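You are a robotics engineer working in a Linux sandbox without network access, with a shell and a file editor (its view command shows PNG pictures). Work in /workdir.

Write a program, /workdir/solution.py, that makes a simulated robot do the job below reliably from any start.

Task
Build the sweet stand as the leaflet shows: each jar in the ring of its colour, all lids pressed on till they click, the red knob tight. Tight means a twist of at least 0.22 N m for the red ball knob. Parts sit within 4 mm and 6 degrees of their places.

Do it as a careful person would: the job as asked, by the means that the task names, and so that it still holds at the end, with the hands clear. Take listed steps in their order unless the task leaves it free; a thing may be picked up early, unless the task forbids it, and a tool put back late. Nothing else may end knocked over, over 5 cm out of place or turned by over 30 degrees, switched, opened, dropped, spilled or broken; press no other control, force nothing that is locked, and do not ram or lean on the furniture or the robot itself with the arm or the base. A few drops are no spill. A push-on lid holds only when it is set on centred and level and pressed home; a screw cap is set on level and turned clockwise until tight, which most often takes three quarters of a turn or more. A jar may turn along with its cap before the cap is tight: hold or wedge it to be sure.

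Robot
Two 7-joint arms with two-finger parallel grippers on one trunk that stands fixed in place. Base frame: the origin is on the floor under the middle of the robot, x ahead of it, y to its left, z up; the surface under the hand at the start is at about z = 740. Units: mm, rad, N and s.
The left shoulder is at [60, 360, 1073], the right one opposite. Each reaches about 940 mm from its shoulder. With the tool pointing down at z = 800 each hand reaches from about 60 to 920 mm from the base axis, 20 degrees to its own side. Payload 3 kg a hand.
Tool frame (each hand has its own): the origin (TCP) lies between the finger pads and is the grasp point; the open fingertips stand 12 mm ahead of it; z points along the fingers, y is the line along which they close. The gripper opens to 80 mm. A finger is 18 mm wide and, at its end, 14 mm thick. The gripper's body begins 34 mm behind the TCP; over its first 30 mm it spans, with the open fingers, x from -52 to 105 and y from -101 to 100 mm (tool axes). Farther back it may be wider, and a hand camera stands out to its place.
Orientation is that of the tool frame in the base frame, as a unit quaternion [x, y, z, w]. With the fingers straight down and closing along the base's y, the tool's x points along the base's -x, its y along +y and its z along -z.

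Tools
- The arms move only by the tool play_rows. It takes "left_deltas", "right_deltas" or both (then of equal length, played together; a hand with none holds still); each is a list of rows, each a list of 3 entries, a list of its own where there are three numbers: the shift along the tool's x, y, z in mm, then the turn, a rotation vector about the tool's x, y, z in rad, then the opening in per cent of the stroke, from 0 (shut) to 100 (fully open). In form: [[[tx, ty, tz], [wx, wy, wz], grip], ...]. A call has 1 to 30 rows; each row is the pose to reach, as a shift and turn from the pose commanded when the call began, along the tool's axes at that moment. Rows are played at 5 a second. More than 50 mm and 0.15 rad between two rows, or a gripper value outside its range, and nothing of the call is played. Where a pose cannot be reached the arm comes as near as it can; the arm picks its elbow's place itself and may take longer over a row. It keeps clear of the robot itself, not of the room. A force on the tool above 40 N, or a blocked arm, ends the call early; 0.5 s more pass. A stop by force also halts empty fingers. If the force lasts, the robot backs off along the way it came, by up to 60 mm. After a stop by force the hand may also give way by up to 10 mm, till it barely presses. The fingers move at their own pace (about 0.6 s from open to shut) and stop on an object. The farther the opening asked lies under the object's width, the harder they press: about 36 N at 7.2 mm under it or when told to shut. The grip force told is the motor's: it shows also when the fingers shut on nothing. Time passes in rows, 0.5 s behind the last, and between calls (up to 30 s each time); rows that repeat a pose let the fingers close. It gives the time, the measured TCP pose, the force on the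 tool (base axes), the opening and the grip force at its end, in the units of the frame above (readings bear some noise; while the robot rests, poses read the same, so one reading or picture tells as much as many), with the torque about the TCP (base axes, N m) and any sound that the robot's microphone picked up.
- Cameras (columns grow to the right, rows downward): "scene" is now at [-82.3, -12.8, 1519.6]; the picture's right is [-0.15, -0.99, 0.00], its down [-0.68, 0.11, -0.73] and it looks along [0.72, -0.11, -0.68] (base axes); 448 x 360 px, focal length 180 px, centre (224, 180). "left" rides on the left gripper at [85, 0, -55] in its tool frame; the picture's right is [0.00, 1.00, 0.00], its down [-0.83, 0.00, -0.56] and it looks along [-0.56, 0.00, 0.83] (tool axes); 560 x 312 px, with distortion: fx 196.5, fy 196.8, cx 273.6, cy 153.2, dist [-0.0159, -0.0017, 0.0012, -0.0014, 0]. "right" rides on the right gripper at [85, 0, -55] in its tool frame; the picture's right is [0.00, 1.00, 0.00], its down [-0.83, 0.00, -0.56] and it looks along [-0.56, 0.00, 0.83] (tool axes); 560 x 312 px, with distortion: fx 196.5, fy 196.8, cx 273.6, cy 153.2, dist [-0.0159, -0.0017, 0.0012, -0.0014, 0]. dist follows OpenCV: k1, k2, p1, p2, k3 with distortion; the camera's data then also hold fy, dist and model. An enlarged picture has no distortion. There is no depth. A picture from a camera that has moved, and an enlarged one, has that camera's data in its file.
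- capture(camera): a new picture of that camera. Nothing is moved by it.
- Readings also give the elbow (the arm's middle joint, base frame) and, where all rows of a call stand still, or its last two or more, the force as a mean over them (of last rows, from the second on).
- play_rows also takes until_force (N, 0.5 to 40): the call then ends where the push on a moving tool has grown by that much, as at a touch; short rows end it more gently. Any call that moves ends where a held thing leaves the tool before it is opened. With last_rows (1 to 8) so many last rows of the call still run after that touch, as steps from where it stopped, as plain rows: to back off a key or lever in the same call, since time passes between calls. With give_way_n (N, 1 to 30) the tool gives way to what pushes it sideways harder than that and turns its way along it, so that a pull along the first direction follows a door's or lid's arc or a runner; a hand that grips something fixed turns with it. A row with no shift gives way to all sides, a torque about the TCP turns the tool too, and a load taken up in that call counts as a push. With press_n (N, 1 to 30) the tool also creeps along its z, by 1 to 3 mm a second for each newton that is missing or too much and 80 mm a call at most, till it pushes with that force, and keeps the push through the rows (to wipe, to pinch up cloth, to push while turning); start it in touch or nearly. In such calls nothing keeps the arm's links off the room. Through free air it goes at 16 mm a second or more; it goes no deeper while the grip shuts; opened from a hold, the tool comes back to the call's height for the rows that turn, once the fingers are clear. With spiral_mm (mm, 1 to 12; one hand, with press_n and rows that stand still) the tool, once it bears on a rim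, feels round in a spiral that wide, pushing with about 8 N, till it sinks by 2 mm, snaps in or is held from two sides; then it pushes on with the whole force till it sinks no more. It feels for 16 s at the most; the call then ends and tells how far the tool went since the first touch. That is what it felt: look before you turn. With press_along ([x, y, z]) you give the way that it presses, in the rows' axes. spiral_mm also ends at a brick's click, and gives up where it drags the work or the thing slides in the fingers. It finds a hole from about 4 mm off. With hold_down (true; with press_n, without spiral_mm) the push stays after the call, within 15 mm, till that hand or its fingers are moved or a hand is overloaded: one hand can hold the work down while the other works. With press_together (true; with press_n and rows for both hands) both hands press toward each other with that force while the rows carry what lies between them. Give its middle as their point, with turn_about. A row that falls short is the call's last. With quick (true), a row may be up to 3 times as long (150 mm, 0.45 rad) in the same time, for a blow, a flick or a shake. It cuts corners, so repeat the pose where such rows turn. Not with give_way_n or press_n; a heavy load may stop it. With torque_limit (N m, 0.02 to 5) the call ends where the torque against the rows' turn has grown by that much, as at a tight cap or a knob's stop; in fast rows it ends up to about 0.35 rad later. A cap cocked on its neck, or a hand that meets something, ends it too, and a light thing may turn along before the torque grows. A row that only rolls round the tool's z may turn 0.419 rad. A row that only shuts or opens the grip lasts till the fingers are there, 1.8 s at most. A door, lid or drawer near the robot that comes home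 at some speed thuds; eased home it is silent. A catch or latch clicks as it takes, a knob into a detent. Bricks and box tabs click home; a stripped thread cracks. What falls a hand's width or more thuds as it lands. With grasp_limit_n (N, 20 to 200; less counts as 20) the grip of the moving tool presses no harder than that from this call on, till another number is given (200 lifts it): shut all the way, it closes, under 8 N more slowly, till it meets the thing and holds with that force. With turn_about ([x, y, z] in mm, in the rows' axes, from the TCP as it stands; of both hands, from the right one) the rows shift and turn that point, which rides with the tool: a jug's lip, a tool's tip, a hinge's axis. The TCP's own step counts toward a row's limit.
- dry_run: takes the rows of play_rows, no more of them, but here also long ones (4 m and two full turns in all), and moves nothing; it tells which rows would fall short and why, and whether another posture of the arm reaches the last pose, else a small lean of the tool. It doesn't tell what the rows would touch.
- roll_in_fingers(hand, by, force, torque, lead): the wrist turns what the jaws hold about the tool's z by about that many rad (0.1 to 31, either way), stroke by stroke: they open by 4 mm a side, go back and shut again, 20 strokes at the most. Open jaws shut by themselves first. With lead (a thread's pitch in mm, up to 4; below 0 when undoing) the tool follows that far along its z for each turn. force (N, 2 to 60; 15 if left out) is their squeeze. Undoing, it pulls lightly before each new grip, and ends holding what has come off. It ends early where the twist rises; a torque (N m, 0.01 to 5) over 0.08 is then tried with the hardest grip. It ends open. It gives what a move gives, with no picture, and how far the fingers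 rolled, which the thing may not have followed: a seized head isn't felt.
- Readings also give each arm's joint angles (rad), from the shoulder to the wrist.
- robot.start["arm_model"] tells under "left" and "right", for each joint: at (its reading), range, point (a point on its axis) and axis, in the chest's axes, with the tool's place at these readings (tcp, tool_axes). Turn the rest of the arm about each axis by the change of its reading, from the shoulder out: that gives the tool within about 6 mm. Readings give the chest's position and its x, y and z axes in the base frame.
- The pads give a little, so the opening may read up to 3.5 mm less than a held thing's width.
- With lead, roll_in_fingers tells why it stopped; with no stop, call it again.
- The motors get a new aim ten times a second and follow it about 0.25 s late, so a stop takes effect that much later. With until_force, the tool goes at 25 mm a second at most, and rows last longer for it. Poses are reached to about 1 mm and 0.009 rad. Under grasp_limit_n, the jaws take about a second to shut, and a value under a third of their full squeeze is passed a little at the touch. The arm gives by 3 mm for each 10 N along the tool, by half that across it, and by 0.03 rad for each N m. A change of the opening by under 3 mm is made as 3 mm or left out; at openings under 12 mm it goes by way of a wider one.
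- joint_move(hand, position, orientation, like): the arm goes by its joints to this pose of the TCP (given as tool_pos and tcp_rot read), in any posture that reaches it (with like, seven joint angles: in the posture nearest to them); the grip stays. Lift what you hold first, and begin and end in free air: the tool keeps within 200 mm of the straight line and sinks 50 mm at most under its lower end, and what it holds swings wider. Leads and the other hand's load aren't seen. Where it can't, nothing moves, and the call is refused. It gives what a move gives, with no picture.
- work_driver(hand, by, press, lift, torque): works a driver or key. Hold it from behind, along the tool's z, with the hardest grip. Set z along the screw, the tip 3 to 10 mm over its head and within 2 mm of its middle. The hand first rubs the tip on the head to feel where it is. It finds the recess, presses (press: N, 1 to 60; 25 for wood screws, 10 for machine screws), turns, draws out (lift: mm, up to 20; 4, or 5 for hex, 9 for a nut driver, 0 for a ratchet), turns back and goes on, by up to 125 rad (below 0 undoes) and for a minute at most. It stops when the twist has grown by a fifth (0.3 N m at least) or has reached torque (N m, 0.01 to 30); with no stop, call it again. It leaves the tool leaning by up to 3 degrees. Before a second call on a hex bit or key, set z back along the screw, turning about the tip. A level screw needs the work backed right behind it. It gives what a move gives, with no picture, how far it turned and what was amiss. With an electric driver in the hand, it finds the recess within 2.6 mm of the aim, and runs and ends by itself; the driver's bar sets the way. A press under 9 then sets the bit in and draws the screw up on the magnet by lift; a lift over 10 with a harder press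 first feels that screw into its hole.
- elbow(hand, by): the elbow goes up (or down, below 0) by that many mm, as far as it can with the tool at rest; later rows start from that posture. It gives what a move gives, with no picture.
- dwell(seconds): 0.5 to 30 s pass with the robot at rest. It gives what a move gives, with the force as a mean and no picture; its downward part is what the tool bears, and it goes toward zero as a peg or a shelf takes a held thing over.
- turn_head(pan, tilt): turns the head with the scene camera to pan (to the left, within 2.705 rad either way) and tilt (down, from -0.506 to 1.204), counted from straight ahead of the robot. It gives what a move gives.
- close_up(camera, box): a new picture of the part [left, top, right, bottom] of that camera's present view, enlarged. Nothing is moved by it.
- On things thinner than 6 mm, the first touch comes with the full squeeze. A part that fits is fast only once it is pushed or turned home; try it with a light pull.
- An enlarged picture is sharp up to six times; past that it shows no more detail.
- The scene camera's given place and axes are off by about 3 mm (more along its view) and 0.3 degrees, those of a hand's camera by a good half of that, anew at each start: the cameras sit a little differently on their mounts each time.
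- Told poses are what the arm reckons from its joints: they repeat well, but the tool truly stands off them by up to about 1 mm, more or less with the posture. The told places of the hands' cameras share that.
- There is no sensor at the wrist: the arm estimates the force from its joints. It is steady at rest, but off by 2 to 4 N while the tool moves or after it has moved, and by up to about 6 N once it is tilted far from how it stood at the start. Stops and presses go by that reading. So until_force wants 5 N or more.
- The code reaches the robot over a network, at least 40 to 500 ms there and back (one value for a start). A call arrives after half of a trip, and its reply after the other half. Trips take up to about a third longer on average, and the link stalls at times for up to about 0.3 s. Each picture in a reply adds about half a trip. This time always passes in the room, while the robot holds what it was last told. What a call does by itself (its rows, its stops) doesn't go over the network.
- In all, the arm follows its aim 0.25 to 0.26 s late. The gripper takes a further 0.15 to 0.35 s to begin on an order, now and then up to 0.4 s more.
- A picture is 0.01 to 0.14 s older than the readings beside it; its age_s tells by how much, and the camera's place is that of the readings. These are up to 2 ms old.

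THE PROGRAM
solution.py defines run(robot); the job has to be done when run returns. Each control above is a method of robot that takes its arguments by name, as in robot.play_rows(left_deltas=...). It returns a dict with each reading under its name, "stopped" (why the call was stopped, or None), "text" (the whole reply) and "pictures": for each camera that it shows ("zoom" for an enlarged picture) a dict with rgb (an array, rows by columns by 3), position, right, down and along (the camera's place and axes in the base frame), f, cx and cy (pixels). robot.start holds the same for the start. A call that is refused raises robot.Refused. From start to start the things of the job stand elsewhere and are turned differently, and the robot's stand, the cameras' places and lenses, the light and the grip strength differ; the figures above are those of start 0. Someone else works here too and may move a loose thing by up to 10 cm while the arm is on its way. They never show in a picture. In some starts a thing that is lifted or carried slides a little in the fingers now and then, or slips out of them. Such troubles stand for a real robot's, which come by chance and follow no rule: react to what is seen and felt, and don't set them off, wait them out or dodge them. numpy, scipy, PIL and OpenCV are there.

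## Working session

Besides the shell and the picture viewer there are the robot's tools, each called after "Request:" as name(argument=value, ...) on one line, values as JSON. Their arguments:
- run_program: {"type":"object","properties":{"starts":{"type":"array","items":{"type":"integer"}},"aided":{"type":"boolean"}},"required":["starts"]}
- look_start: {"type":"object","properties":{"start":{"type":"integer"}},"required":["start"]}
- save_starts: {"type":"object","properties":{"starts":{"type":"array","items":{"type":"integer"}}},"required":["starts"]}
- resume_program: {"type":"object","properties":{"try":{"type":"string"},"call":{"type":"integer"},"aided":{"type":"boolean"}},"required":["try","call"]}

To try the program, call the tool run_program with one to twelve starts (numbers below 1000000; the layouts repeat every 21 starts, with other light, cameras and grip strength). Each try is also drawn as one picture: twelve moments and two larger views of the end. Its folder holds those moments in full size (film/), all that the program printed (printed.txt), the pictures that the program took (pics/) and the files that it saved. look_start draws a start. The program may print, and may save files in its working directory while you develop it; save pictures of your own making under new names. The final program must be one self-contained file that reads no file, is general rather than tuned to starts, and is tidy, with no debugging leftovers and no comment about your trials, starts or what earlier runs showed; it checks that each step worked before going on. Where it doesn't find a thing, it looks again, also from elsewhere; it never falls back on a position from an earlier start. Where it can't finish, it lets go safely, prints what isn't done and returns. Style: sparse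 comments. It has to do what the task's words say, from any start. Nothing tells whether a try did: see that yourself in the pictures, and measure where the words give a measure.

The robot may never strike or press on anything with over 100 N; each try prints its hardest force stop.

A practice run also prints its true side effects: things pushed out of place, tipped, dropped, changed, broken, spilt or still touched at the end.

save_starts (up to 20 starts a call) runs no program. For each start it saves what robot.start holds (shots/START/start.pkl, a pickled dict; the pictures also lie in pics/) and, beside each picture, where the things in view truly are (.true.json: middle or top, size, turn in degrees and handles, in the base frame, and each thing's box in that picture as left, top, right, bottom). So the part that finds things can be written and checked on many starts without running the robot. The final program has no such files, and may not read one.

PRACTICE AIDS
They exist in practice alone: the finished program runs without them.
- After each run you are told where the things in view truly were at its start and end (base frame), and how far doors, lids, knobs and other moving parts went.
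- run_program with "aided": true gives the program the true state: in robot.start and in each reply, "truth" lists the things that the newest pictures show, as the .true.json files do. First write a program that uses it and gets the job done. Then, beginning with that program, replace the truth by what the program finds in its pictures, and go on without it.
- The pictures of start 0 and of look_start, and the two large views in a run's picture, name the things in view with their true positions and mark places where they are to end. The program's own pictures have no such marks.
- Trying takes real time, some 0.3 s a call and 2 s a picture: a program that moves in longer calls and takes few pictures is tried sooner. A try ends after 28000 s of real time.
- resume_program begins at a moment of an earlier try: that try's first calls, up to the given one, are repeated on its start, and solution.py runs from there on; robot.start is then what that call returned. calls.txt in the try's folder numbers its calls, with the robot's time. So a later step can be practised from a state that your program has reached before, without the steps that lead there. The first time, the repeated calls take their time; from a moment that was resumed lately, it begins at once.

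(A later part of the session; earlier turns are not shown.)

```bash
cd /workdir; cat src/c_see.py src/d_parts.py src/e_survey.py
```

```text
# Colours are differences of the logarithms of red, green and blue from their mean.
COLOURS = {'red': (0.56, -0.25, -0.31), 'orange': (0.56, -0.02, -0.54), 'yellow': (0.44, 0.21, -0.65),
           'green': (-0.13, 0.33, -0.20), 'blue': (-0.28, -0.05, 0.33), 'purple': (0.06, -0.24, 0.18),
           'pink': (0.30, -0.22, -0.08), 'white': (0.05, 0.01, -0.06)}
TRAY_COLOUR = np.array([-0.25, 0.0, 0.25])
LIGHT, ANY = np.full(3, 0.58), np.zeros(3)
PICTURE, FOCAL = np.array([560.0, 312.0]), 196.5
CAMERA_AXES = np.array([[0, 1, 0], [-0.827, 0, -0.5622], [-0.5622, 0, 0.827]]).T
X, Y, Z, _, _, TURN = np.diag([1, 1, 1, DEG, DEG, DEG])


def tone(colour):
    """The mix of channels in which a colour stands out from both table and tray."""
    return LIGHT if colour == 'white' else unit(COLOURS[colour] - TRAY_COLOUR / 2)


# An outline is rows of point, tangent, outward direction and the tone that falls off outward (ANY: not known).
def arc(eye, centre, r, mix, part=0, inner=False):
    """A level circle; part 1 is its half that faces the eye, -1 the other half."""
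    a = np.linspace(0, 2 * np.pi, int(24 + 1.2 * r), endpoint=False)
    out = np.stack([np.cos(a), np.sin(a), 0 * a], 1)
    points = centre + r * out
    rows = np.stack([points, np.cross(UP, out), -out if inner else out, mix + 0 * out], 1)
    return rows[part * ((eye - points) * out).sum(1) >= 0]


def line(a, b, out, mix, step=2.0):
    points = np.linspace(a, b, int(norm(np.subtract(b, a)) / step) + 3)[1:-1]
    return np.stack(np.broadcast_arrays(points, unit(np.subtract(b, a)), np.array(out, float), mix), 1)


def flanks(eye, r, z0, z1, mix):
    """The two straight edges that an upright cylinder shows."""
    if np.hypot(*eye[:2]) < r + 0.12 * abs(eye[2] - z0):
        return np.zeros((0, 4, 3))
    heading, spread = np.arctan2(eye[1], eye[0]), np.arccos(r / np.hypot(*eye[:2]))
    outs = [np.array([np.cos(a), np.sin(a), 0]) for a in (heading - spread, heading + spread)]
    return np.vstack([line(r * out + z0 * UP, r * out + z1 * UP, out, mix, 2 + (z1 - z0) / 40) for out in outs])


def ball(eye, centre, r, squash):
    sight = (eye - centre) / [1, 1, squash]
    turn = Rotation.align_vectors([sight], [UP])[0].as_matrix()
    rows = arc(eye, r * r / norm(sight) * UP, r * np.sqrt(1 - (r / norm(sight)) ** 2), ANY)
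    rows[:, :3] = rows[:, :3] @ turn.T * [1, 1, squash]
    rows[:, 0] += centre
    return rows


def ring(eye, foot, colour):
    mix, top = tone(colour), foot + RING_HEIGHT * UP
    return np.vstack([arc(eye, foot + UP, 30.8, mix, 1), arc(eye, top, 31.3, mix, -1),
                      arc(eye, top, 27.5, mix, 1, True), arc(eye, foot + 2.5 * UP, 27.6, mix, -1, True)])


def hidden(points, eye, cylinders):
    """Which points lie behind upright cylinders."""
    mask = np.zeros(len(points), bool)
    ray = eye - points
    for x, y, r, z0, z1 in cylinders:
        ends = np.clip((np.array([[z0], [z1]]) - points[:, 2]) / (ray[:, 2] + 1e-9), 0, 1)
        to_axis = [x, y] - points[:, :2]
        t = np.clip((to_axis * ray[:, :2]).sum(1) / (norm(ray[:, :2]) ** 2 + 1e-9), ends.min(0), ends.max(0))
        mask |= (norm(to_axis - t[:, None] * ray[:, :2]) < r) & (ends[0] != ends[1])
    return mask


class View:
    """An enlarged picture of a hand's camera; mount is how far the camera sits off its told place, in tool axes."""

    def __init__(self, picture, mount):
        self.axes = np.array([picture[key] for key in ('right', 'down', 'along')]).T
        self.R = self.axes @ CAMERA_AXES.T
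        self.p = picture['position'] - self.R @ CAMERA
        self.eye = picture['position'] + self.R @ mount
        self.f, self.centre = picture['f'], np.array([picture['cx'], picture['cy']]) - 0.5
        self.tones = np.log(cv2.GaussianBlur(picture['rgb'].astype(np.float32), (0, 0), 1.1) + 15)
        self.slopes = [cv2.Scharr(self.tones, -1, dx, 1 - dx, scale=1 / 32) for dx in (1, 0)]
        self.free = np.zeros(self.tones.shape[:2], np.float32)
        self.free[3:-3, 3:-3] = 1

    def project(self, points):
        d = (points - self.eye) @ self.axes
        return self.centre + self.f * d[..., :2] / np.maximum(d[..., 2:], 1)

    def cover_hand(self, opening):
        """Marks where the fingers and the gripper's body block the view."""
        sections = [(9.5, -1.5, 14, 13), (9.5, -1.5, 14, -6), (11, 5, 25, -16), (15, 8, 30, -34)]
        solids = [[(x, side * (opening / 2 + y), z) for width, inner, outer, z in pair for x in (-width, width) for y in (inner, outer)]
                  for pair in zip(sections, sections[1:]) for side in (1, -1)]
        solids += [[(x, y, z) for x in (-21, 21) for y in (-104, 104) for z in (-33, -60)]]
        for corners in solids:
            pixels = self.project(self.p + np.array(corners) @ self.R.T).round().astype(np.int32)
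            cv2.fillConvexPoly(self.free, cv2.convexHull(pixels), 0)

    @staticmethod
    def sample(image, pixels):
        grid = pixels.astype(np.float32).reshape(-1, pixels.shape[-2], 2)
        return cv2.remap(image, grid, None, cv2.INTER_LINEAR).reshape(pixels.shape[:-1] + image.shape[2:])

    def contrast(self, pixels, normals, mix):
        """Steepness of the picture across and along edges."""
        gx, gy = (self.sample(slope, pixels) for slope in self.slopes)
        nx, ny = normals[:, :1], normals[:, 1:]
        across, along = -gx * nx - gy * ny, gx * ny - gy * nx
        known = mix.any(1)
        return [np.where(known, (g * mix).sum(-1), norm(g)) for g in (across, along)]

    def agreement(self, pixels, normals, mix):
        across, along = self.contrast(pixels, normals, mix)
        return (np.maximum(across, 0) ** 2 - along ** 2) / (across ** 2 + along ** 2 + 0.015 ** 2)

    def edges(self, outline, pos, R, blockers):
        """The visible part of an outline at a pose: points, pixels, normals in the picture and tones."""
        rows = outline(R.T @ (self.eye - pos))
        points, tangents, outs = pos + rows[:, 0] @ R.T, rows[:, 1] @ R.T, rows[:, 2] @ R.T
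        pixels = self.project(points)
        normals = unit(self.project(points + 0.1 * tangents) - pixels)[:, ::-1] * [1, -1]
        normals *= np.sign(((self.project(points + 0.1 * outs) - pixels) * normals).sum(1))[:, None]
        seen = (self.sample(self.free, pixels) > 0.9) & ~hidden(points, self.eye, blockers)
        return points[seen], pixels[seen], normals[seen], rows[seen, 3]

    def offsets(self, pixels, normals, mix, reach):
        """How far out along the normals the picture's edges lie, and how sure each is."""
        steps = np.arange(-reach, reach + 0.1, 0.5)
        across, along = self.contrast(pixels + steps[:, None, None] * normals, normals, mix)
        peak = (across[1:-1] >= across[:-2]) & (across[1:-1] > across[2:]) & (across[1:-1] > 1.5 * abs(along[1:-1]))
        merit = peak * np.sqrt(np.maximum(across[1:-1], 0)) * np.exp(-(steps[1:-1, None] / reach) ** 2)
        k, i = merit.argmax(0) + 1, np.arange(len(pixels))
        before, top, after = across[k - 1, i], across[k, i], across[k + 1, i]
        fine = np.clip((before - after) / np.minimum(4 * (before - 2 * top + after), -1e-9), -0.25, 0.25)
        return steps[k] + fine, (merit.max(0) > 0) * top ** 2 / (top ** 2 + 0.015 ** 2)


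class Fit(NamedTuple):
    pos: np.ndarray
    R: np.ndarray
    share: float  # of the visible outline that lies on edges
    in_view: bool = True


def turn_about(point, axis):
    return DEG * np.r_[np.cross(point, axis), axis]


def match(views, outline, pos, R, motions, spans, blockers=()):
    """Fits an outline to pictures. Each motion is a shift and a turn about pos, searched within its span."""
    motions, spans = np.array(motions, float), np.array(spans, float)

    def linearise():
        for view in views:
            points, pixels, normals, mix = view.edges(outline, pos, R, blockers)
            if len(points):
                moved = points + 0.01 * (motions[:, None, :3] + np.cross(motions[:, None, 3:], points - pos))
                yield view, pixels, normals, mix, (view.project(moved) - pixels) / 0.01

    def move(amounts):
        twist = amounts @ motions
        return pos + twist[:3], Rotation.from_rotvec(twist[3:]).as_matrix() @ R

    seen = list(linearise())
    if sum(len(pixels) for _, pixels, *_ in seen) < 22:
        return Fit(pos, R, 0.0, False)
    rates = np.max([np.sqrt((flow ** 2).sum(2).mean(1)) for *_, flow in seen], 0)
    counts = (spans * rates / 2.2).astype(int)
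    while np.prod(2 * counts + 1) > 9000:
        counts[counts.argmax()] -= 1
    grid = np.stack(np.meshgrid(*[np.arange(-n, n + 1) * s / max(n, 1) for n, s in zip(counts, spans)]), -1)
    grid = grid.reshape(-1, len(spans))
    merit = sum(view.agreement(pixels + np.tensordot(grid, flow, 1), normals, mix).sum(1)
                for view, pixels, normals, mix, flow in seen)
    total = grid[(merit * (1 - 0.1 * ((grid / spans) ** 2).mean(1))).argmax()]
    pos, R = move(total)
    for reach in (4, 3, 2.5, 2.5):
        rows = [(np.einsum('kni,ni->nk', flow, normals), *view.offsets(pixels, normals, mix, reach))
                for view, pixels, normals, mix, flow in linearise()]
        if not rows:
            return Fit(pos, R, 0.0)
        J, off, sure = (np.concatenate(column) for column in zip(*rows))
        step, prior = np.zeros(len(spans)), 50 / spans ** 2
        for _ in range(5):
            weight = sure / (1 + ((off - J @ step) / (0.25 * reach)) ** 2)
            step = np.linalg.solve(J.T * weight @ J + np.diag(prior), J.T * weight @ off - prior * total)
        total = total + step
        pos, R = move(step)
    return Fit(pos, R, float((sure * (abs(off - J @ step) < 1.2)).mean()))


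def pad_outline(eye):
    """Edges of the black pads of the open fingers, in the tool frame."""
    edges = [((8.8, 49.1, -4), (8.8, 49.1, 9), (0, 1, 0), -LIGHT), ((8.8, 44, 9.7), (8.8, 49, 9.7), UP, -LIGHT),
             ((8.8, 44, -5.2), (8.8, 47.8, -5.2), -UP, -LIGHT), ((-8.8, 44, -5.2), (-8.8, 47.8, -5.2), (-1, 0, 0), ANY),
             ((8.8, 47.8, -5.2), (-8.8, 47.8, -5.2), (0, 1, 0), -LIGHT)]
    return np.vstack([line(a * side, b * side, out * side, mix, 0.7) for a, b, out, mix in edges
                      for side in np.array([[1, 1, 1], [1, -1, 1]])])


def mount_from(picture):
    view = View(picture, np.zeros(3))
    fit = match([view], pad_outline, view.p, view.R, np.c_[view.R.T, np.zeros((3, 3))], (8, 6, 9))
    return view.R.T @ (view.p - fit.pos), fit.share


class Grasp(NamedTuple):
    height: float  # over the foot
    width: float
    opening: float  # on the way in

    def level(self, pitch):
        """Height of the pads; leaning fingers take hold a little higher."""
        return self.height + max(0, 9 * abs(np.sin(pitch)) + 6 * np.cos(pitch) - 7.5)


class Kind(NamedTuple):
    shape: tuple  # cylinders as radius, bottom, top
    grasps: tuple = ()  # the surest first
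    pitches: tuple = ()  # how the fingers may lean when the part is fitted
    rise: float = 0  # height over its place from which it comes straight down


JAR = Kind(((27, 0, 57), (21.5, 57, 75)), (Grasp(69, 41, 56),), (0, 10, 5, 20, 30, 35), 60)
LID = Kind(((25.5, 0, 13), (8, 13, 28)), (Grasp(20.5, 14.6, 34),), (0, 10, 5, 20, 30, 35), 50)
LONG = Kind(((10, 0, 125),), (Grasp(113, 19.4, 40),), (55, 60), 256)
SHORT = Kind(((10, 0, 60),), (Grasp(37, 19.4, 40), Grasp(47, 19.4, 40)), (0, 10, 20), 100)
TIER = Kind(((86, 0, 13), (12, 0, 40)), (Grasp(25, 23.7, 42),), (-45, -50, -40), 132)
KNOB = Kind(((16.5, 0, 36),), (Grasp(16, 32, 50), Grasp(21, 32, 50)), (0,), 38)
BASE = Kind(((112, 0, 44),))
ROD = Kind(((5, 0, 269),))

PLATE, TIER_PLATE, RING_HEIGHT, LID_SEAT, ROD_TOP = 36, 5, 8, 66, 269
STACK = {LONG: 36, TIER: 161, SHORT: 201, KNOB: 261}
LOWER = {'blue': 36, 'green': -36, 'orange': 108, 'yellow': -108, 'red': 180}
UPPER = {'purple': 0, 'white': 120, 'pink': -120}


class Part:
    def __init__(self, name, kind, colour=None):
        self.name, self.kind, self.colour = name, kind, colour
        self.radius, self.height = kind.shape[0][0], kind.shape[-1][2]
        self.pos, self.R = None, np.eye(3)
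        self.seat = None  # where it was last meant to go
        self.on_stand = False  # rides with the base
        self.fitted = False
        self.astray = False  # has to be looked for round its last place
        self.misses = 0

    def cylinders(self):
        if tilt(self.R) > 4 * DEG:
            balls = self.balls()
            return [(x, y, r + 2, z - r, z + r) for (x, y, z), r in zip(self.pos + balls[:, :3] @ self.R.T, balls[:, 3])]
        x, y, z = self.pos
        return [(x, y, r, z + z0, z + z1) for r, z0, z1 in self.kind.shape]

    def balls(self):
        rows = []
        for r, z0, z1 in self.kind.shape:
            if r < 17:
                rows += [(0, 0, z, r) for z in np.linspace(z0 + 6, z1 - 6, int((z1 - z0) / 8) + 1)]
            else:
                rows += [(*polar(r - 6, a, z), 6.5) for a in np.linspace(0, 360, int(0.6 * r), endpoint=False)
                         for z in np.linspace(z0 + 6, z1 - 6, int((z1 - z0) / 16) + 1)]
        return np.array(rows, float)

    def stands_at(self, seat):
        return norm((self.pos - seat)[:2]) < 3.5 and abs(self.pos[2] - seat[2]) < 3.5 and tilt(self.R) < 4 * DEG

    def ring(self, colour):
        """Middle of the floor of one of this plate's rings."""
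        local = polar(76, LOWER[colour], PLATE) if self.kind is BASE else polar(52, UPPER[colour], TIER_PLATE)
        return self.pos + self.R @ local

    def outline(self, eye):
        top = self.height * UP
        if self.kind is BASE:
            rows = [arc(eye, PLATE * UP, 111.7, ANY)] + [ring(eye, polar(76, a, PLATE), c) for c, a in LOWER.items()]
        elif self.kind is ROD:
            rows = [arc(eye, top, 2.9, ANY), flanks(eye, 4.7, ROD_TOP - 40, ROD_TOP - 11, ANY)]
        elif self.kind is TIER:
            rows = [ring(eye, polar(52, UPPER[c], TIER_PLATE), c) for c in ('purple', 'pink')]
            rows += [arc(eye, TIER_PLATE * UP, 86, ANY), arc(eye, top, 12, ANY)]
        elif self.kind is JAR:
            mix = ANY if self.colour == 'white' else tone(self.colour)
            rows = [arc(eye, 16.5 * UP, 26.8, mix, 1), arc(eye, 36.4 * UP, 26.8, ANY, 1), arc(eye, 3.6 * UP, 26.8, ANY, 1),
                    flanks(eye, 26.8, 8, 55, ANY), arc(eye, 74.6 * UP, 20.6, ANY, -1)]
        elif self.kind is LID:
            rim = arc(eye, 10.7 * UP, 25.1, ANY, int(eye[2] < 30))
            rows = [rim[~hidden(rim[:, 0], eye, [(0, 0, 8.5, 11, 28)])], arc(eye, 0.2 * UP, 25, ANY, 1),
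                    flanks(eye, 25, 0, 11, ANY), arc(eye, 27.3 * UP, 7.2, ANY, -1 if eye[2] > 40 else 1)]
        elif self.kind is KNOB:
            head, neck = ball(eye, 21 * UP, 16.7, 0.935), arc(eye, np.zeros(3), 9, ANY, 1)
            rows = [head[abs(head[:, 0, 2] - 22) < 13], neck[~hidden(neck[:, 0], eye, [(0, 0, 16, 12, 28)])]]
        else:
            rows = [flanks(eye, 10, 0, self.height, ANY), arc(eye, top, 9.9, ANY, int(eye[2] < top[2] + 15))]
            if eye[2] > top[2] + 15:
                rows += [arc(eye, top, 5.4, LIGHT, inner=True)]
        return np.vstack(rows)

    def fit(self, views, span, blockers=()):
        """Its place in these views, within span of where it is thought to be."""
        n = 4 if self.kind in (BASE, TIER) else 3
        fit = match(views, self.outline, self.pos, self.R, [X, Y, Z, TURN][:n], (span, span, 3, 4)[:n], blockers)
        return fit._replace(pos=np.r_[fit.pos[:2], self.pos[2]])

    def fit_freely(self, views, pos, R, span, blockers):
        """Like fit, from any guess and with height and tilt left open."""
        fit = match(views, self.outline, pos, R, [X, Y, Z], (span, span, 6), blockers)
        turns = [turn_about(0.35 * self.height * R[:, 2], axis) for axis in R.T[:3 if self.kind is TIER else 2]]
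        if fit.share > 0.2:
            fit = match(views, self.outline, fit.pos, fit.R, [X, Y, *turns], [3, 3] + [14] * len(turns), blockers)
            fit = match(views, self.outline, fit.pos, fit.R, [X, Y, Z, *turns], [3, 3, 4] + [5] * len(turns), blockers)
        return fit


class TopView:
    """Pictures from above, laid on level planes over the table."""
    STEP = 2.0
    CELLS = np.stack(np.meshgrid(np.arange(440, 1000, STEP), np.arange(-760, 440, STEP), indexing='ij'), -1)

    def __init__(self, views):
        self.views = views
        self.room = np.full(self.CELLS.shape[:2], np.inf)

    def layers(self, z):
        cells = np.dstack([self.CELLS, np.full(self.CELLS.shape[:2], z)])
        for view in self.views:
            pixels = view.project(cells)
            yield view.sample(view.tones, pixels), view.sample(view.free, pixels) > 0.9

    @staticmethod
    def slope(image, blur):
        down, right = np.gradient(cv2.GaussianBlur(image.astype(np.float32), (0, 0), blur))
        return down + 1j * right

    def offsets(self, reach):
        steps = self.STEP * np.arange(-int(reach / self.STEP), int(reach / self.STEP) + 1)
        return np.add.outer(steps, 1j * steps)

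    def circles(self, z, radii, mix, blur=0.7, power=1):
        """How well level circles are outlined around each cell; a negative radius is a hole, power 2 takes any edge."""
        total, count = 0, 0.7
        for tones, seen in self.layers(z):
            slope = self.slope(tones @ mix, blur)
            total, count = total + seen * (-slope / (abs(slope) + 0.025)) ** power, count + seen
        offset, kernel = self.offsets(max(radii) + 4), 0
        for r in radii:
            rim = np.maximum(0, 1 - abs(abs(offset) - abs(r)) / self.STEP)
            kernel = kernel + rim / rim.sum() * (-np.sign(r) * np.exp(-1j * np.angle(offset))) ** power
        return fftconvolve(total / count, kernel / len(radii), 'same').real

    def sweets(self, z):
        """How lumpy and of what colour each cell is."""
        lumps, colour, count = 0, 0, 1e-6
        for tones, seen in self.layers(z):
            slope = self.slope(tones @ LIGHT, 0.5)
            slope = seen * slope / (abs(slope) + 0.06)
            energy, a, b = (cv2.GaussianBlur(m, (0, 0), 3) for m in (abs(slope) ** 2, (slope ** 2).real, (slope ** 2).imag))
            lumps, count = lumps + seen * np.log(energy - np.hypot(a, b) + 0.01), count + seen
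            colour = colour + seen[..., None] * (tones - tones.mean(2, keepdims=True))
        lumps = np.exp((lumps + 0.3 * np.log(0.01)) / (count + 0.3))
        return cv2.GaussianBlur(lumps, (0, 0), 5), cv2.GaussianBlur(colour / count[..., None], (0, 0), 4)

    def trays(self):
        """The two blue trays, the left one first; none unless both are seen."""
        blue, count = 0, 1e-6
        for tones, seen in self.layers(TABLE + 10):
            blue, count = blue + seen * (tones[..., 2] - tones[..., 0] > 0.25), count + seen
        yaws, covers = np.arange(-9, 9.1, 1.5) * DEG, []
        for yaw in yaws:
            offset = self.offsets(200) * np.exp(-1j * yaw)
            inside = (abs(offset.real) < TRAY_SIZE[0] / 2) & (abs(offset.imag) < TRAY_SIZE[1] / 2)
            covers.append(fftconvolve(blue / count, inside / inside.sum(), 'same'))
        trays = []
        for side in (1, -1):
            cover = np.array(covers) * (side * (self.CELLS[..., 1] + 170) > 150)
            k, i, j = np.unravel_index(cover.argmax(), cover.shape)
            if cover.max() > 0.2:
                trays.append(Tray(self.CELLS[i, j], yaws[k]))
        return trays if len(trays) == 2 else []

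    def claim(self, score, radius, least):
        """The best cell that no other part takes up, if it is good enough."""
        score = np.where(self.room > radius - 4, score, -1)
        if score.max() < least:
            return None
        cell = self.CELLS.reshape(-1, 2)[score.argmax()]
        self.keep_off(cell, radius)
        return cell

    def keep_off(self, pos, radius):
        self.room = np.minimum(self.room, norm(self.CELLS - pos[:2]) - radius)

    def find(self, parts, trays):
        """Fits for those of the parts that are seen standing on the table or the trays."""
        lumps, colours = self.sweets(TABLE + 55)
        detectors = {
            BASE: lambda: (self.circles(TABLE + PLATE, [112], LIGHT, power=2), 0.3),
            TIER: lambda: (self.circles(TABLE + 8, [86], LIGHT), 0.48),
            LONG: lambda: (self.circles(TABLE + 127, [10, -5.5], LIGHT, 0.5), 0.43),
            SHORT: lambda: (self.circles(TABLE + 62, [10, -5.5], LIGHT, 0.5), 0.45),
            LID: lambda: (self.circles(TABLE + 14, [25.5], LIGHT) - lumps / 2, 0.44),
            KNOB: lambda: (self.circles(TABLE + 24, [17], tone('red'), 1) - lumps, 0.35)}
        found = {}
        for kind, detector in detectors.items():
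            wanted = [part for part in parts if part.kind is kind]
            if wanted:
                score, least = detector()
                found.update({part: self.claim(score, part.radius, least) for part in wanted})
        jars = [part for part in parts if part.kind is JAR]
        lumps[(self.CELLS[..., 0] > 900) & (self.CELLS[..., 1] < -200)] = 0
        cells = [cell for cell in (self.claim(lumps, 24, 0.18) for _ in jars) if cell is not None]
        if cells:
            seen = colours[tuple(((cells - self.CELLS[0, 0]) / self.STEP).astype(int).T)]
            misfit = norm(seen[:, None] - [COLOURS[jar.colour] for jar in jars])
            found.update({jars[j]: cells[i] for i, j in zip(*linear_sum_assignment(misfit ** 2)) if misfit[i, j] < 0.4})
        return {part: self.refine(part, cell, trays) for part, cell in found.items() if cell is not None}

    def refine(self, part, cell, trays):
        pos = np.append(cell, TABLE if part.kind is BASE else floor_at(cell, trays))
        if part.kind not in (BASE, TIER):
            span = 8 if part.kind is JAR else 4
            return match(self.views, part.outline, pos, np.eye(3), [X, Y], (span, span))
        turns = rot_z(np.arange(0, 360, 3) * DEG)
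        merit = [sum(view.agreement(*edges[1:]).sum() for view in self.views
                     for edges in [view.edges(part.outline, pos, R, ())] if len(edges[0])) for R in turns]
        return match(self.views, part.outline, pos, turns[np.argmax(merit)], [X, Y, TURN], (4, 4, 4))
```

```bash
cd /workdir; sed -n 1,330p src/f_job.py
```

```text
HOVER = 90.0
SIDESTEPS = [np.zeros(3)] + [polar(r, a + turn, 0) for r, turn in ((1.6, 0), (2.8, 30), (3.2, 0)) for a in range(0, 360, 60)]
LOOKOUTS = {'left': [(660, 330, 180), (820, 230, 180), (660, 120, 180), (810, 30, 170)],
            'right': [(660, -560, 180), (820, -440, 180), (660, -310, 180), (800, -130, -170), (640, -50, -170)]}
PARKING = {'left': (430, 300, 1080), 'right': (430, -480, 1080)}
TWIST, THREAD_PITCH = 0.38, 1.25


class Stance(NamedTuple):
    """How the hand stands before it comes straight down."""
    yaw: float
    pitch: float
    posture: np.ndarray

    @property
    def R(self):
        return attitude(self.yaw, self.pitch)


class Plan(NamedTuple):
    grasp: Grasp
    take: Stance
    put: Stance


class Scene:
    """Knows where the parts are, and looks for them."""

    def __init__(self, robot):
        self.robot = robot
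        self.left, self.right = self.arms = Arm(robot, 'left'), Arm(robot, 'right')
        self.base, self.rod = Part('base', BASE), Part('rod', ROD)
        self.tier, self.knob = Part('upper tier', TIER), Part('knob', KNOB)
        self.long, self.short = Part('long sleeve', LONG), Part('short sleeve', SHORT)
        self.jars = {colour: Part(colour + ' jar', JAR, colour) for colour in COLOURS}
        self.lids = [Part('lid', LID) for _ in COLOURS]
        self.parts = [self.base, self.rod, self.tier, self.long, self.short, self.knob, *self.jars.values(), *self.lids]
        self.trays, self.obstacles = [], {}
        self.rng = np.random.default_rng(0)

    def cylinders(self, *skip):
        return [c for part in self.parts if part.pos is not None and part not in skip for c in part.cylinders()]

    def space(self, arm, *skip):
        other = self.left if arm is self.right else self.right
        unseen = [] if self.base.on_stand else [(760, -170, 110, TABLE, 1015), (780, 150, 200, TABLE, 875)]
        return Space(self.cylinders(arm.held, *skip) + [*self.obstacles.values()] + unseen + other.cylinders(), self.trays)

    def go(self, arm, poses):
        """Goes to the easiest of these poses of the tool; tells whether there was one within reach."""
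        space = self.space(arm)
        postures = np.vstack([arm.postures(p, R) for p, R in poses])
        if not len(postures):
            return False
        cost = arm.strain(postures, space) + 0.05 * norm(postures - arm.q)
        for i in cost.argsort()[:200]:
            if np.isfinite(cost[i]) and arm.gaps(postures[i], space)[0] > 10:
                arm.travel(postures[i], space)
                return True
        return False

    def park(self, arm):
        if not arm.parked:
            arm.parked = self.go(arm, [(np.array(PARKING[arm.side]), attitude(yaw * DEG, 0.0)) for yaw in (-30, 0, 30)])

    def call_on(self, arm):
        self.park(self.left if arm is self.right else self.right)

    def picture(self, arm, box):
        return self.robot.close_up(camera=arm.side, box=[int(round(edge)) for edge in box])['pictures']['zoom']

    def calibrate(self, arm):
        """Finds how the camera sits on the hand, from the pads of the open fingers."""
        mount, share = mount_from(self.picture(arm, (134, 156, 414, 312)))
        if share > 0.5:
            arm.mount = mount

    def look(self, arm, points, margin):
        """An enlarged view of these points and a margin round them, with the fingers masked."""
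        d = (np.array(points) - arm.p - arm.R @ CAMERA) @ arm.R @ CAMERA_AXES
        depth = np.maximum(d[:, 2:], 40)
        pixels, pad = PICTURE / 2 - [6, 3] + FOCAL * d[:, :2] / depth, FOCAL * margin / depth
        low, high = np.maximum((pixels - pad).min(0), 0), np.minimum((pixels + pad).max(0), PICTURE)
        size = PICTURE * np.clip(max(*((high - low) / PICTURE), FOCAL / depth.min() / 3.8), 0.2, 1)
        corner = np.clip((low + high - size) / 2, 0, PICTURE - size)
        view = View(self.picture(arm, np.r_[corner, corner + size]), arm.mount)
        view.cover_hand(arm.opening)
        return view

    def inspect(self, arm, point, height=150.0, margin=50, aside=polar(28, 180, 0)):
        """A view of the point from a height over it and a little aside."""
        self.call_on(arm)
        for height in (height, height + 60, height + 120):
            eye = point + aside + height * UP
            turns = attitude(YAWS[::4], np.arctan2(-aside @ rot_z(YAWS[::4]), height)[:, 0] - 19 * DEG)
            if self.go(arm, [(eye - R @ CAMERA, R) for R in turns]):
                return self.look(arm, [point], margin)
        raise Trouble('no place to look from')

    def move_stand(self, pos, R):
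        if not self.base.on_stand:
            self.base.pos = self.rod.pos = pos
            self.base.on_stand = self.rod.on_stand = True
        origin, turn = self.base.pos, R @ self.base.R.T
        for part in self.parts:
            if part.on_stand:
                part.pos, part.R = pos + turn @ (part.pos - origin), turn @ part.R

    def locate(self, part, view, span):
        """Measures where a part stands; one that is hidden from this view keeps its place."""
        fit = part.fit([view], span, self.cylinders(part))
        if fit.in_view and fit.share < max(0.25, 0.45 - 0.07 * part.misses):
            part.misses += 1
            part.astray = part.on_stand and part.kind not in (BASE, ROD)
            raise Trouble(f'the {part.name} is not where it was')
        if part is self.base:
            self.move_stand(fit.pos, fit.R)
        else:
            part.pos, part.R = fit.pos, fit.R

    def overview(self, spread):
        views = []
        for arm in self.arms:
            self.call_on(arm)
            for x, y, yaw in LOOKOUTS[arm.side]:
                R = attitude(yaw * DEG, -24 * DEG)
                eye = np.r_[[x, y] + self.rng.uniform(-spread, spread, 2), 1180]
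                if self.go(arm, [(eye - R @ CAMERA, R)]):
                    views.append(View(self.picture(arm, (82, 0, 466, 214)), arm.mount))
        return views

    def survey(self):
        """Finds the trays, the base and the parts beside it from above; new and moved ones anywhere on the table."""
        parts = [part for part in self.parts if part is self.base or not (part.on_stand or part.astray or part is self.rod)]
        for spread in (15 * self.base.on_stand, 40, 40):
            top = TopView(self.overview(spread))
            self.trays = self.trays or top.trays()
            if not self.trays:
                continue
            parts = [part for part in parts if part.pos is None or part.fit(top.views, 3, self.cylinders(part)).share < 0.5]
            for part in self.parts:
                if part.pos is not None and part not in parts and not part.astray and (part is self.base or not part.on_stand):
                    top.keep_off(part.pos, part.radius)
            for part, fit in top.find(parts, self.trays).items():
                parts.remove(part)
                if part is not self.base:
                    part.pos, part.R = fit.pos, fit.R
                elif not part.on_stand or norm(fit.pos - part.pos) > 4:
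                    self.move_stand(fit.pos, fit.R)
                if part.kind in (LONG, SHORT):
                    self.obstacles.setdefault('peg of the ' + part.name, (*part.pos[:2], 6, TABLE, TABLE + 35))
            if all(part.pos is not None for part in parts):
                break
        if not self.base.on_stand:
            raise Trouble('the trays and the base are not found')
        for part in parts:
            part.astray = part.pos is not None and part is not self.base

    def levels(self, part, xy):
        """Heights at which a fallen part may lie about here."""
        tops = [top - 4 for x, y, r, _, top in self.cylinders(part) if r > 20 and norm(xy - (x, y)) < r + 15]
        on_base = norm(xy - self.base.pos[:2]) < self.base.radius - 20
        return np.unique(np.round(tops + ([] if on_base else [TABLE + 4])))

    def search(self, part):
        """Looks closely round the last place of a part, on the stand as well as beside it."""
        last, part.astray = part.pos, False
        near_seat = part.seat is not None and norm((last - part.seat)[:2]) < 60
        middle = np.r_[last[:2], part.seat[2] if near_seat else TABLE] + part.height / 2 * UP
        arm = self.left if last[1] > 50 else self.right
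        views = [self.inspect(arm, middle, 230, 75 + part.radius, polar(70, azimuth, 0)) for azimuth in (180, 70, -70)]
        others = [other for other in self.parts if other.kind is part.kind and other is not part and other.pos is not None]
        tiles = sorted((30 * np.array([i, j]) for i in range(-3, 4) for j in range(-3, 4) if np.hypot(i, j) < 3.1), key=norm)
        guesses = [(part.seat, 6)] if near_seat else []
        guesses += [(np.r_[last[:2] + tile, z], 16) for tile in tiles for z in self.levels(part, last[:2] + tile)]
        best = Fit(last, part.R, 0.0)
        for pos, span in guesses:
            fit = part.fit_freely(views, pos, rot_z(heading(part.R)), span, self.cylinders(part))
            if fit.share > best.share and all(norm(fit.pos - other.pos) > 20 for other in others):
                best = fit
            if best.share > 0.58:
                break
        if best.share < 0.45:
            if not part.fitted:
                part.pos, part.on_stand = None, False
            raise Trouble(f'the {part.name} is not found')
        part.pos, part.R = best.pos, best.R if tilt(best.R) > 3 * DEG else rot_z(heading(best.R))
        part.on_stand = part.pos[2] > TABLE + 25 and norm((part.pos - self.base.pos)[:2]) < self.base.radius


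class Handling(Scene):
    """Takes parts, carries them and puts them down."""

    def put_stances(self, arm, part, goal, rise, support=None):
        """A function that gives, for a grasp and a pitch, each yaw's cost and posture for putting the part at goal."""
        space = self.space(arm, part, support)
        return cache(lambda grasp, pitch: arm.approaches(goal + grasp.level(pitch) * UP, pitch, grasp.width + 10, rise, space))

    def plan(self, arm, part, pos, R, pitches, put_stances):
        """The best way to take the part from a pose and to put it upright, or None."""
        kind, best, least = part.kind, None, np.inf
        axis = R[:, 2] @ rot_z(YAWS)
        lean, rise = np.arctan2(axis[:, 0], axis[:, 2]), kind.rise if pos[2] > TABLE + 25 else HOVER
        turn = round(wrap(heading(self.base.R) - heading(R)) / (YAWS[1] - YAWS[0]))
        for (rank, grasp), pitch in product(enumerate(kind.grasps), np.array(pitches) * DEG):
            if least < 0.3 + 1.5 * rank:
                break
            put, put_q = put_stances(grasp, pitch)
            if np.isinf(put.min()):
                continue
            point = pos + grasp.level(pitch) * R[:, 2]
            take, take_q = arm.approaches(point, pitch - lean, grasp.opening, rise, self.space(arm, part))
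            take += 25 * axis[:, 1] ** 2
            take[take > 2.5 + part.misses] = np.inf
            i, j = take.argmin(), put.argmin()
            if kind is TIER:
                i = (take + np.roll(put, -turn)).argmin()
                j = (i + turn) % len(YAWS)
            cost = take[i] + put[j] + (pitch - pitches[0] * DEG) ** 2 / 2 + 1.5 * rank
            if cost < least:
                best, least = Plan(grasp, Stance(YAWS[i], pitch - lean[i], take_q[i]), Stance(YAWS[j], pitch, put_q[j])), cost
        return best

    def come_over(self, arm, stance):
        arm.travel(stance.posture, self.space(arm))
        arm.way_out = arm.p[2]

    def reach_round(self, arm, part, stance, height, opening):
        """Brings the open fingers round the part at a height over its foot, looking at it on the way."""
        planned, steep = part.pos, stance.pitch < 45 * DEG
        self.call_on(arm)
        arm.jaws(opening)
        if not steep:
            self.locate(part, self.inspect(arm, part.pos + part.height * part.R[:, 2]), 10)
        self.come_over(arm, stance)
        for attempt in range(4):
            before, span = part.pos, 5 if attempt else 10
            view = self.look(arm, [part.pos, part.pos + part.height * part.R[:, 2]], part.radius + span)
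            self.locate(part, view, span if steep else 2)
            if norm(part.pos - planned) > 12:
                raise Trouble(f'the {part.name} has shifted')
            goal = part.pos + height * part.R[:, 2] - stance.R @ PAD + arm.p - view.p
            arm.jump(goal + (part.height - height + 16) * UP, stance.R)
            if attempt and norm(part.pos - before) < 2.5:
                break
        arm.slide(goal - arm.p, 4, until_force=9)
        if norm(goal - arm.p) > 3:
            part.astray = True
            raise Trouble(f'the fingers met something at the {part.name}')
        return goal

    def take(self, arm, part, plan):
        """Takes the part and carries it over its goal."""
        grasp, take, put = plan
        height = grasp.level(put.pitch)
        goal = self.reach_round(arm, part, take, height, grasp.opening)
        axis = take.R.T @ part.R[:, 2]
        axes = Rotation.align_vectors([axis * [1, 0, 1]], [axis])[0].as_matrix() @ take.R.T @ part.R
        foot = arm.R.T @ (goal + take.R @ (PAD - height * axes[:, 2]) - arm.p) * [1, 0, 1]
        arm.jaws(0)
        if abs(arm.opening - grasp.width) > 2.5:
            part.astray = part.on_stand
            raise Trouble(f'the {part.name} is not in the fingers')
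        arm.hold(part, foot, axes)
        part.on_stand, arm.heard = False, ''
        arm.back_out()
        self.come_over(arm, put)

    def check_hold(self, arm, view):
        """Measures how the held part sits in the fingers, in which it may have slid; tells whether it was seen."""
        part, pos, R = arm.held, view.p + view.R @ arm.foot, view.R @ arm.axes
        across, best = view.R[:, 1], None
        swing = turn_about(view.p + view.R @ PAD - pos, across)
        motions = [np.r_[np.cross(across, UP), 0, 0, 0], Z, swing, np.r_[across, 0, 0, 0], TURN][:4 + (part.kind is TIER)]
        for slid in np.arange(0, arm.slack(), 4):
            spans = (3, 3, min(2 + slid / 3, 6), 0.7, 2)[:len(motions)]
            fit = match([view], part.outline, pos - slid * UP, R, motions, spans, self.cylinders(part))
            if best is None or fit.share > max(best.share + 0.1, 0.55):
                best = fit
            if best.share > 0.72:
                break
        if best.share > 0.5:
            arm.hold(part, view.R.T @ (best.pos - view.p), view.R.T @ best.R)
            part.pos = best.pos
        return best.share > 0.5

    def levelled(self, arm, R):
        """These tool axes, turned so that the held part stands upright, and the tier in line with the base."""
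        lean = np.cross(R @ arm.axes[:, 2], UP) @ R[:, 1]
        R = R @ rot_y(lean) if abs(lean) > 1.2 * DEG else R
        turn = wrap(heading(self.base.R) - heading(R @ arm.axes))
        return rot_z(turn) @ R if arm.held is self.tier and abs(turn) < 12 * DEG else R

    def sink(self, arm, z, step=1.2, force=6):
        """Lowers the held part till its foot is at z or it touches; tells how far above z it is."""
        for _ in range(8):
            drop = arm.foot_pos()[2] - z
            if drop < 1 or arm.slide(-min(drop, 30 * step) * UP, step, until_force=force)['stopped'] or drop <= 30 * step:
                break
        return arm.foot_pos()[2] - z

    def look_at_hold(self, arm):
        foot = arm.foot_pos()
        return self.check_hold(arm, self.look(arm, [foot - 10 * UP, foot + arm.held.height * UP], arm.held.radius + 12))

    def rests_within(self, arm, z, slack):
        """Whether the held part's foot is less than slack over z; it may have slid down to there."""
        if arm.foot_pos()[2] > z + slack:
            self.look_at_hold(arm)
        return arm.foot_pos()[2] <= z + slack

    def line_up(self, R, mark, span, seat, height, depth=0):
        """Brings the held part's foot to a height over seat(), which follows the mark as it is seen."""
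        arm, part = self.right, self.right.held
        for span in (span, 3):
            foot = arm.foot_pos()
            view = self.look(arm, [foot + part.height * UP, foot, seat() - depth * UP], part.radius + span + 8)
            self.check_hold(arm, view)
            if mark:
                self.locate(mark, view, span)
            R = self.levelled(arm, R)
            arm.jump(arm.p + seat() + height * UP - view.p - R @ arm.R.T @ view.R @ arm.foot, R)
        return R

    def enter(self, arm, R, z, slack):
        """Lowers the held part to z; where it catches higher than slack, tries again a little to the side."""
        start = arm.foot_pos()
        for sidestep in SIDESTEPS:
```

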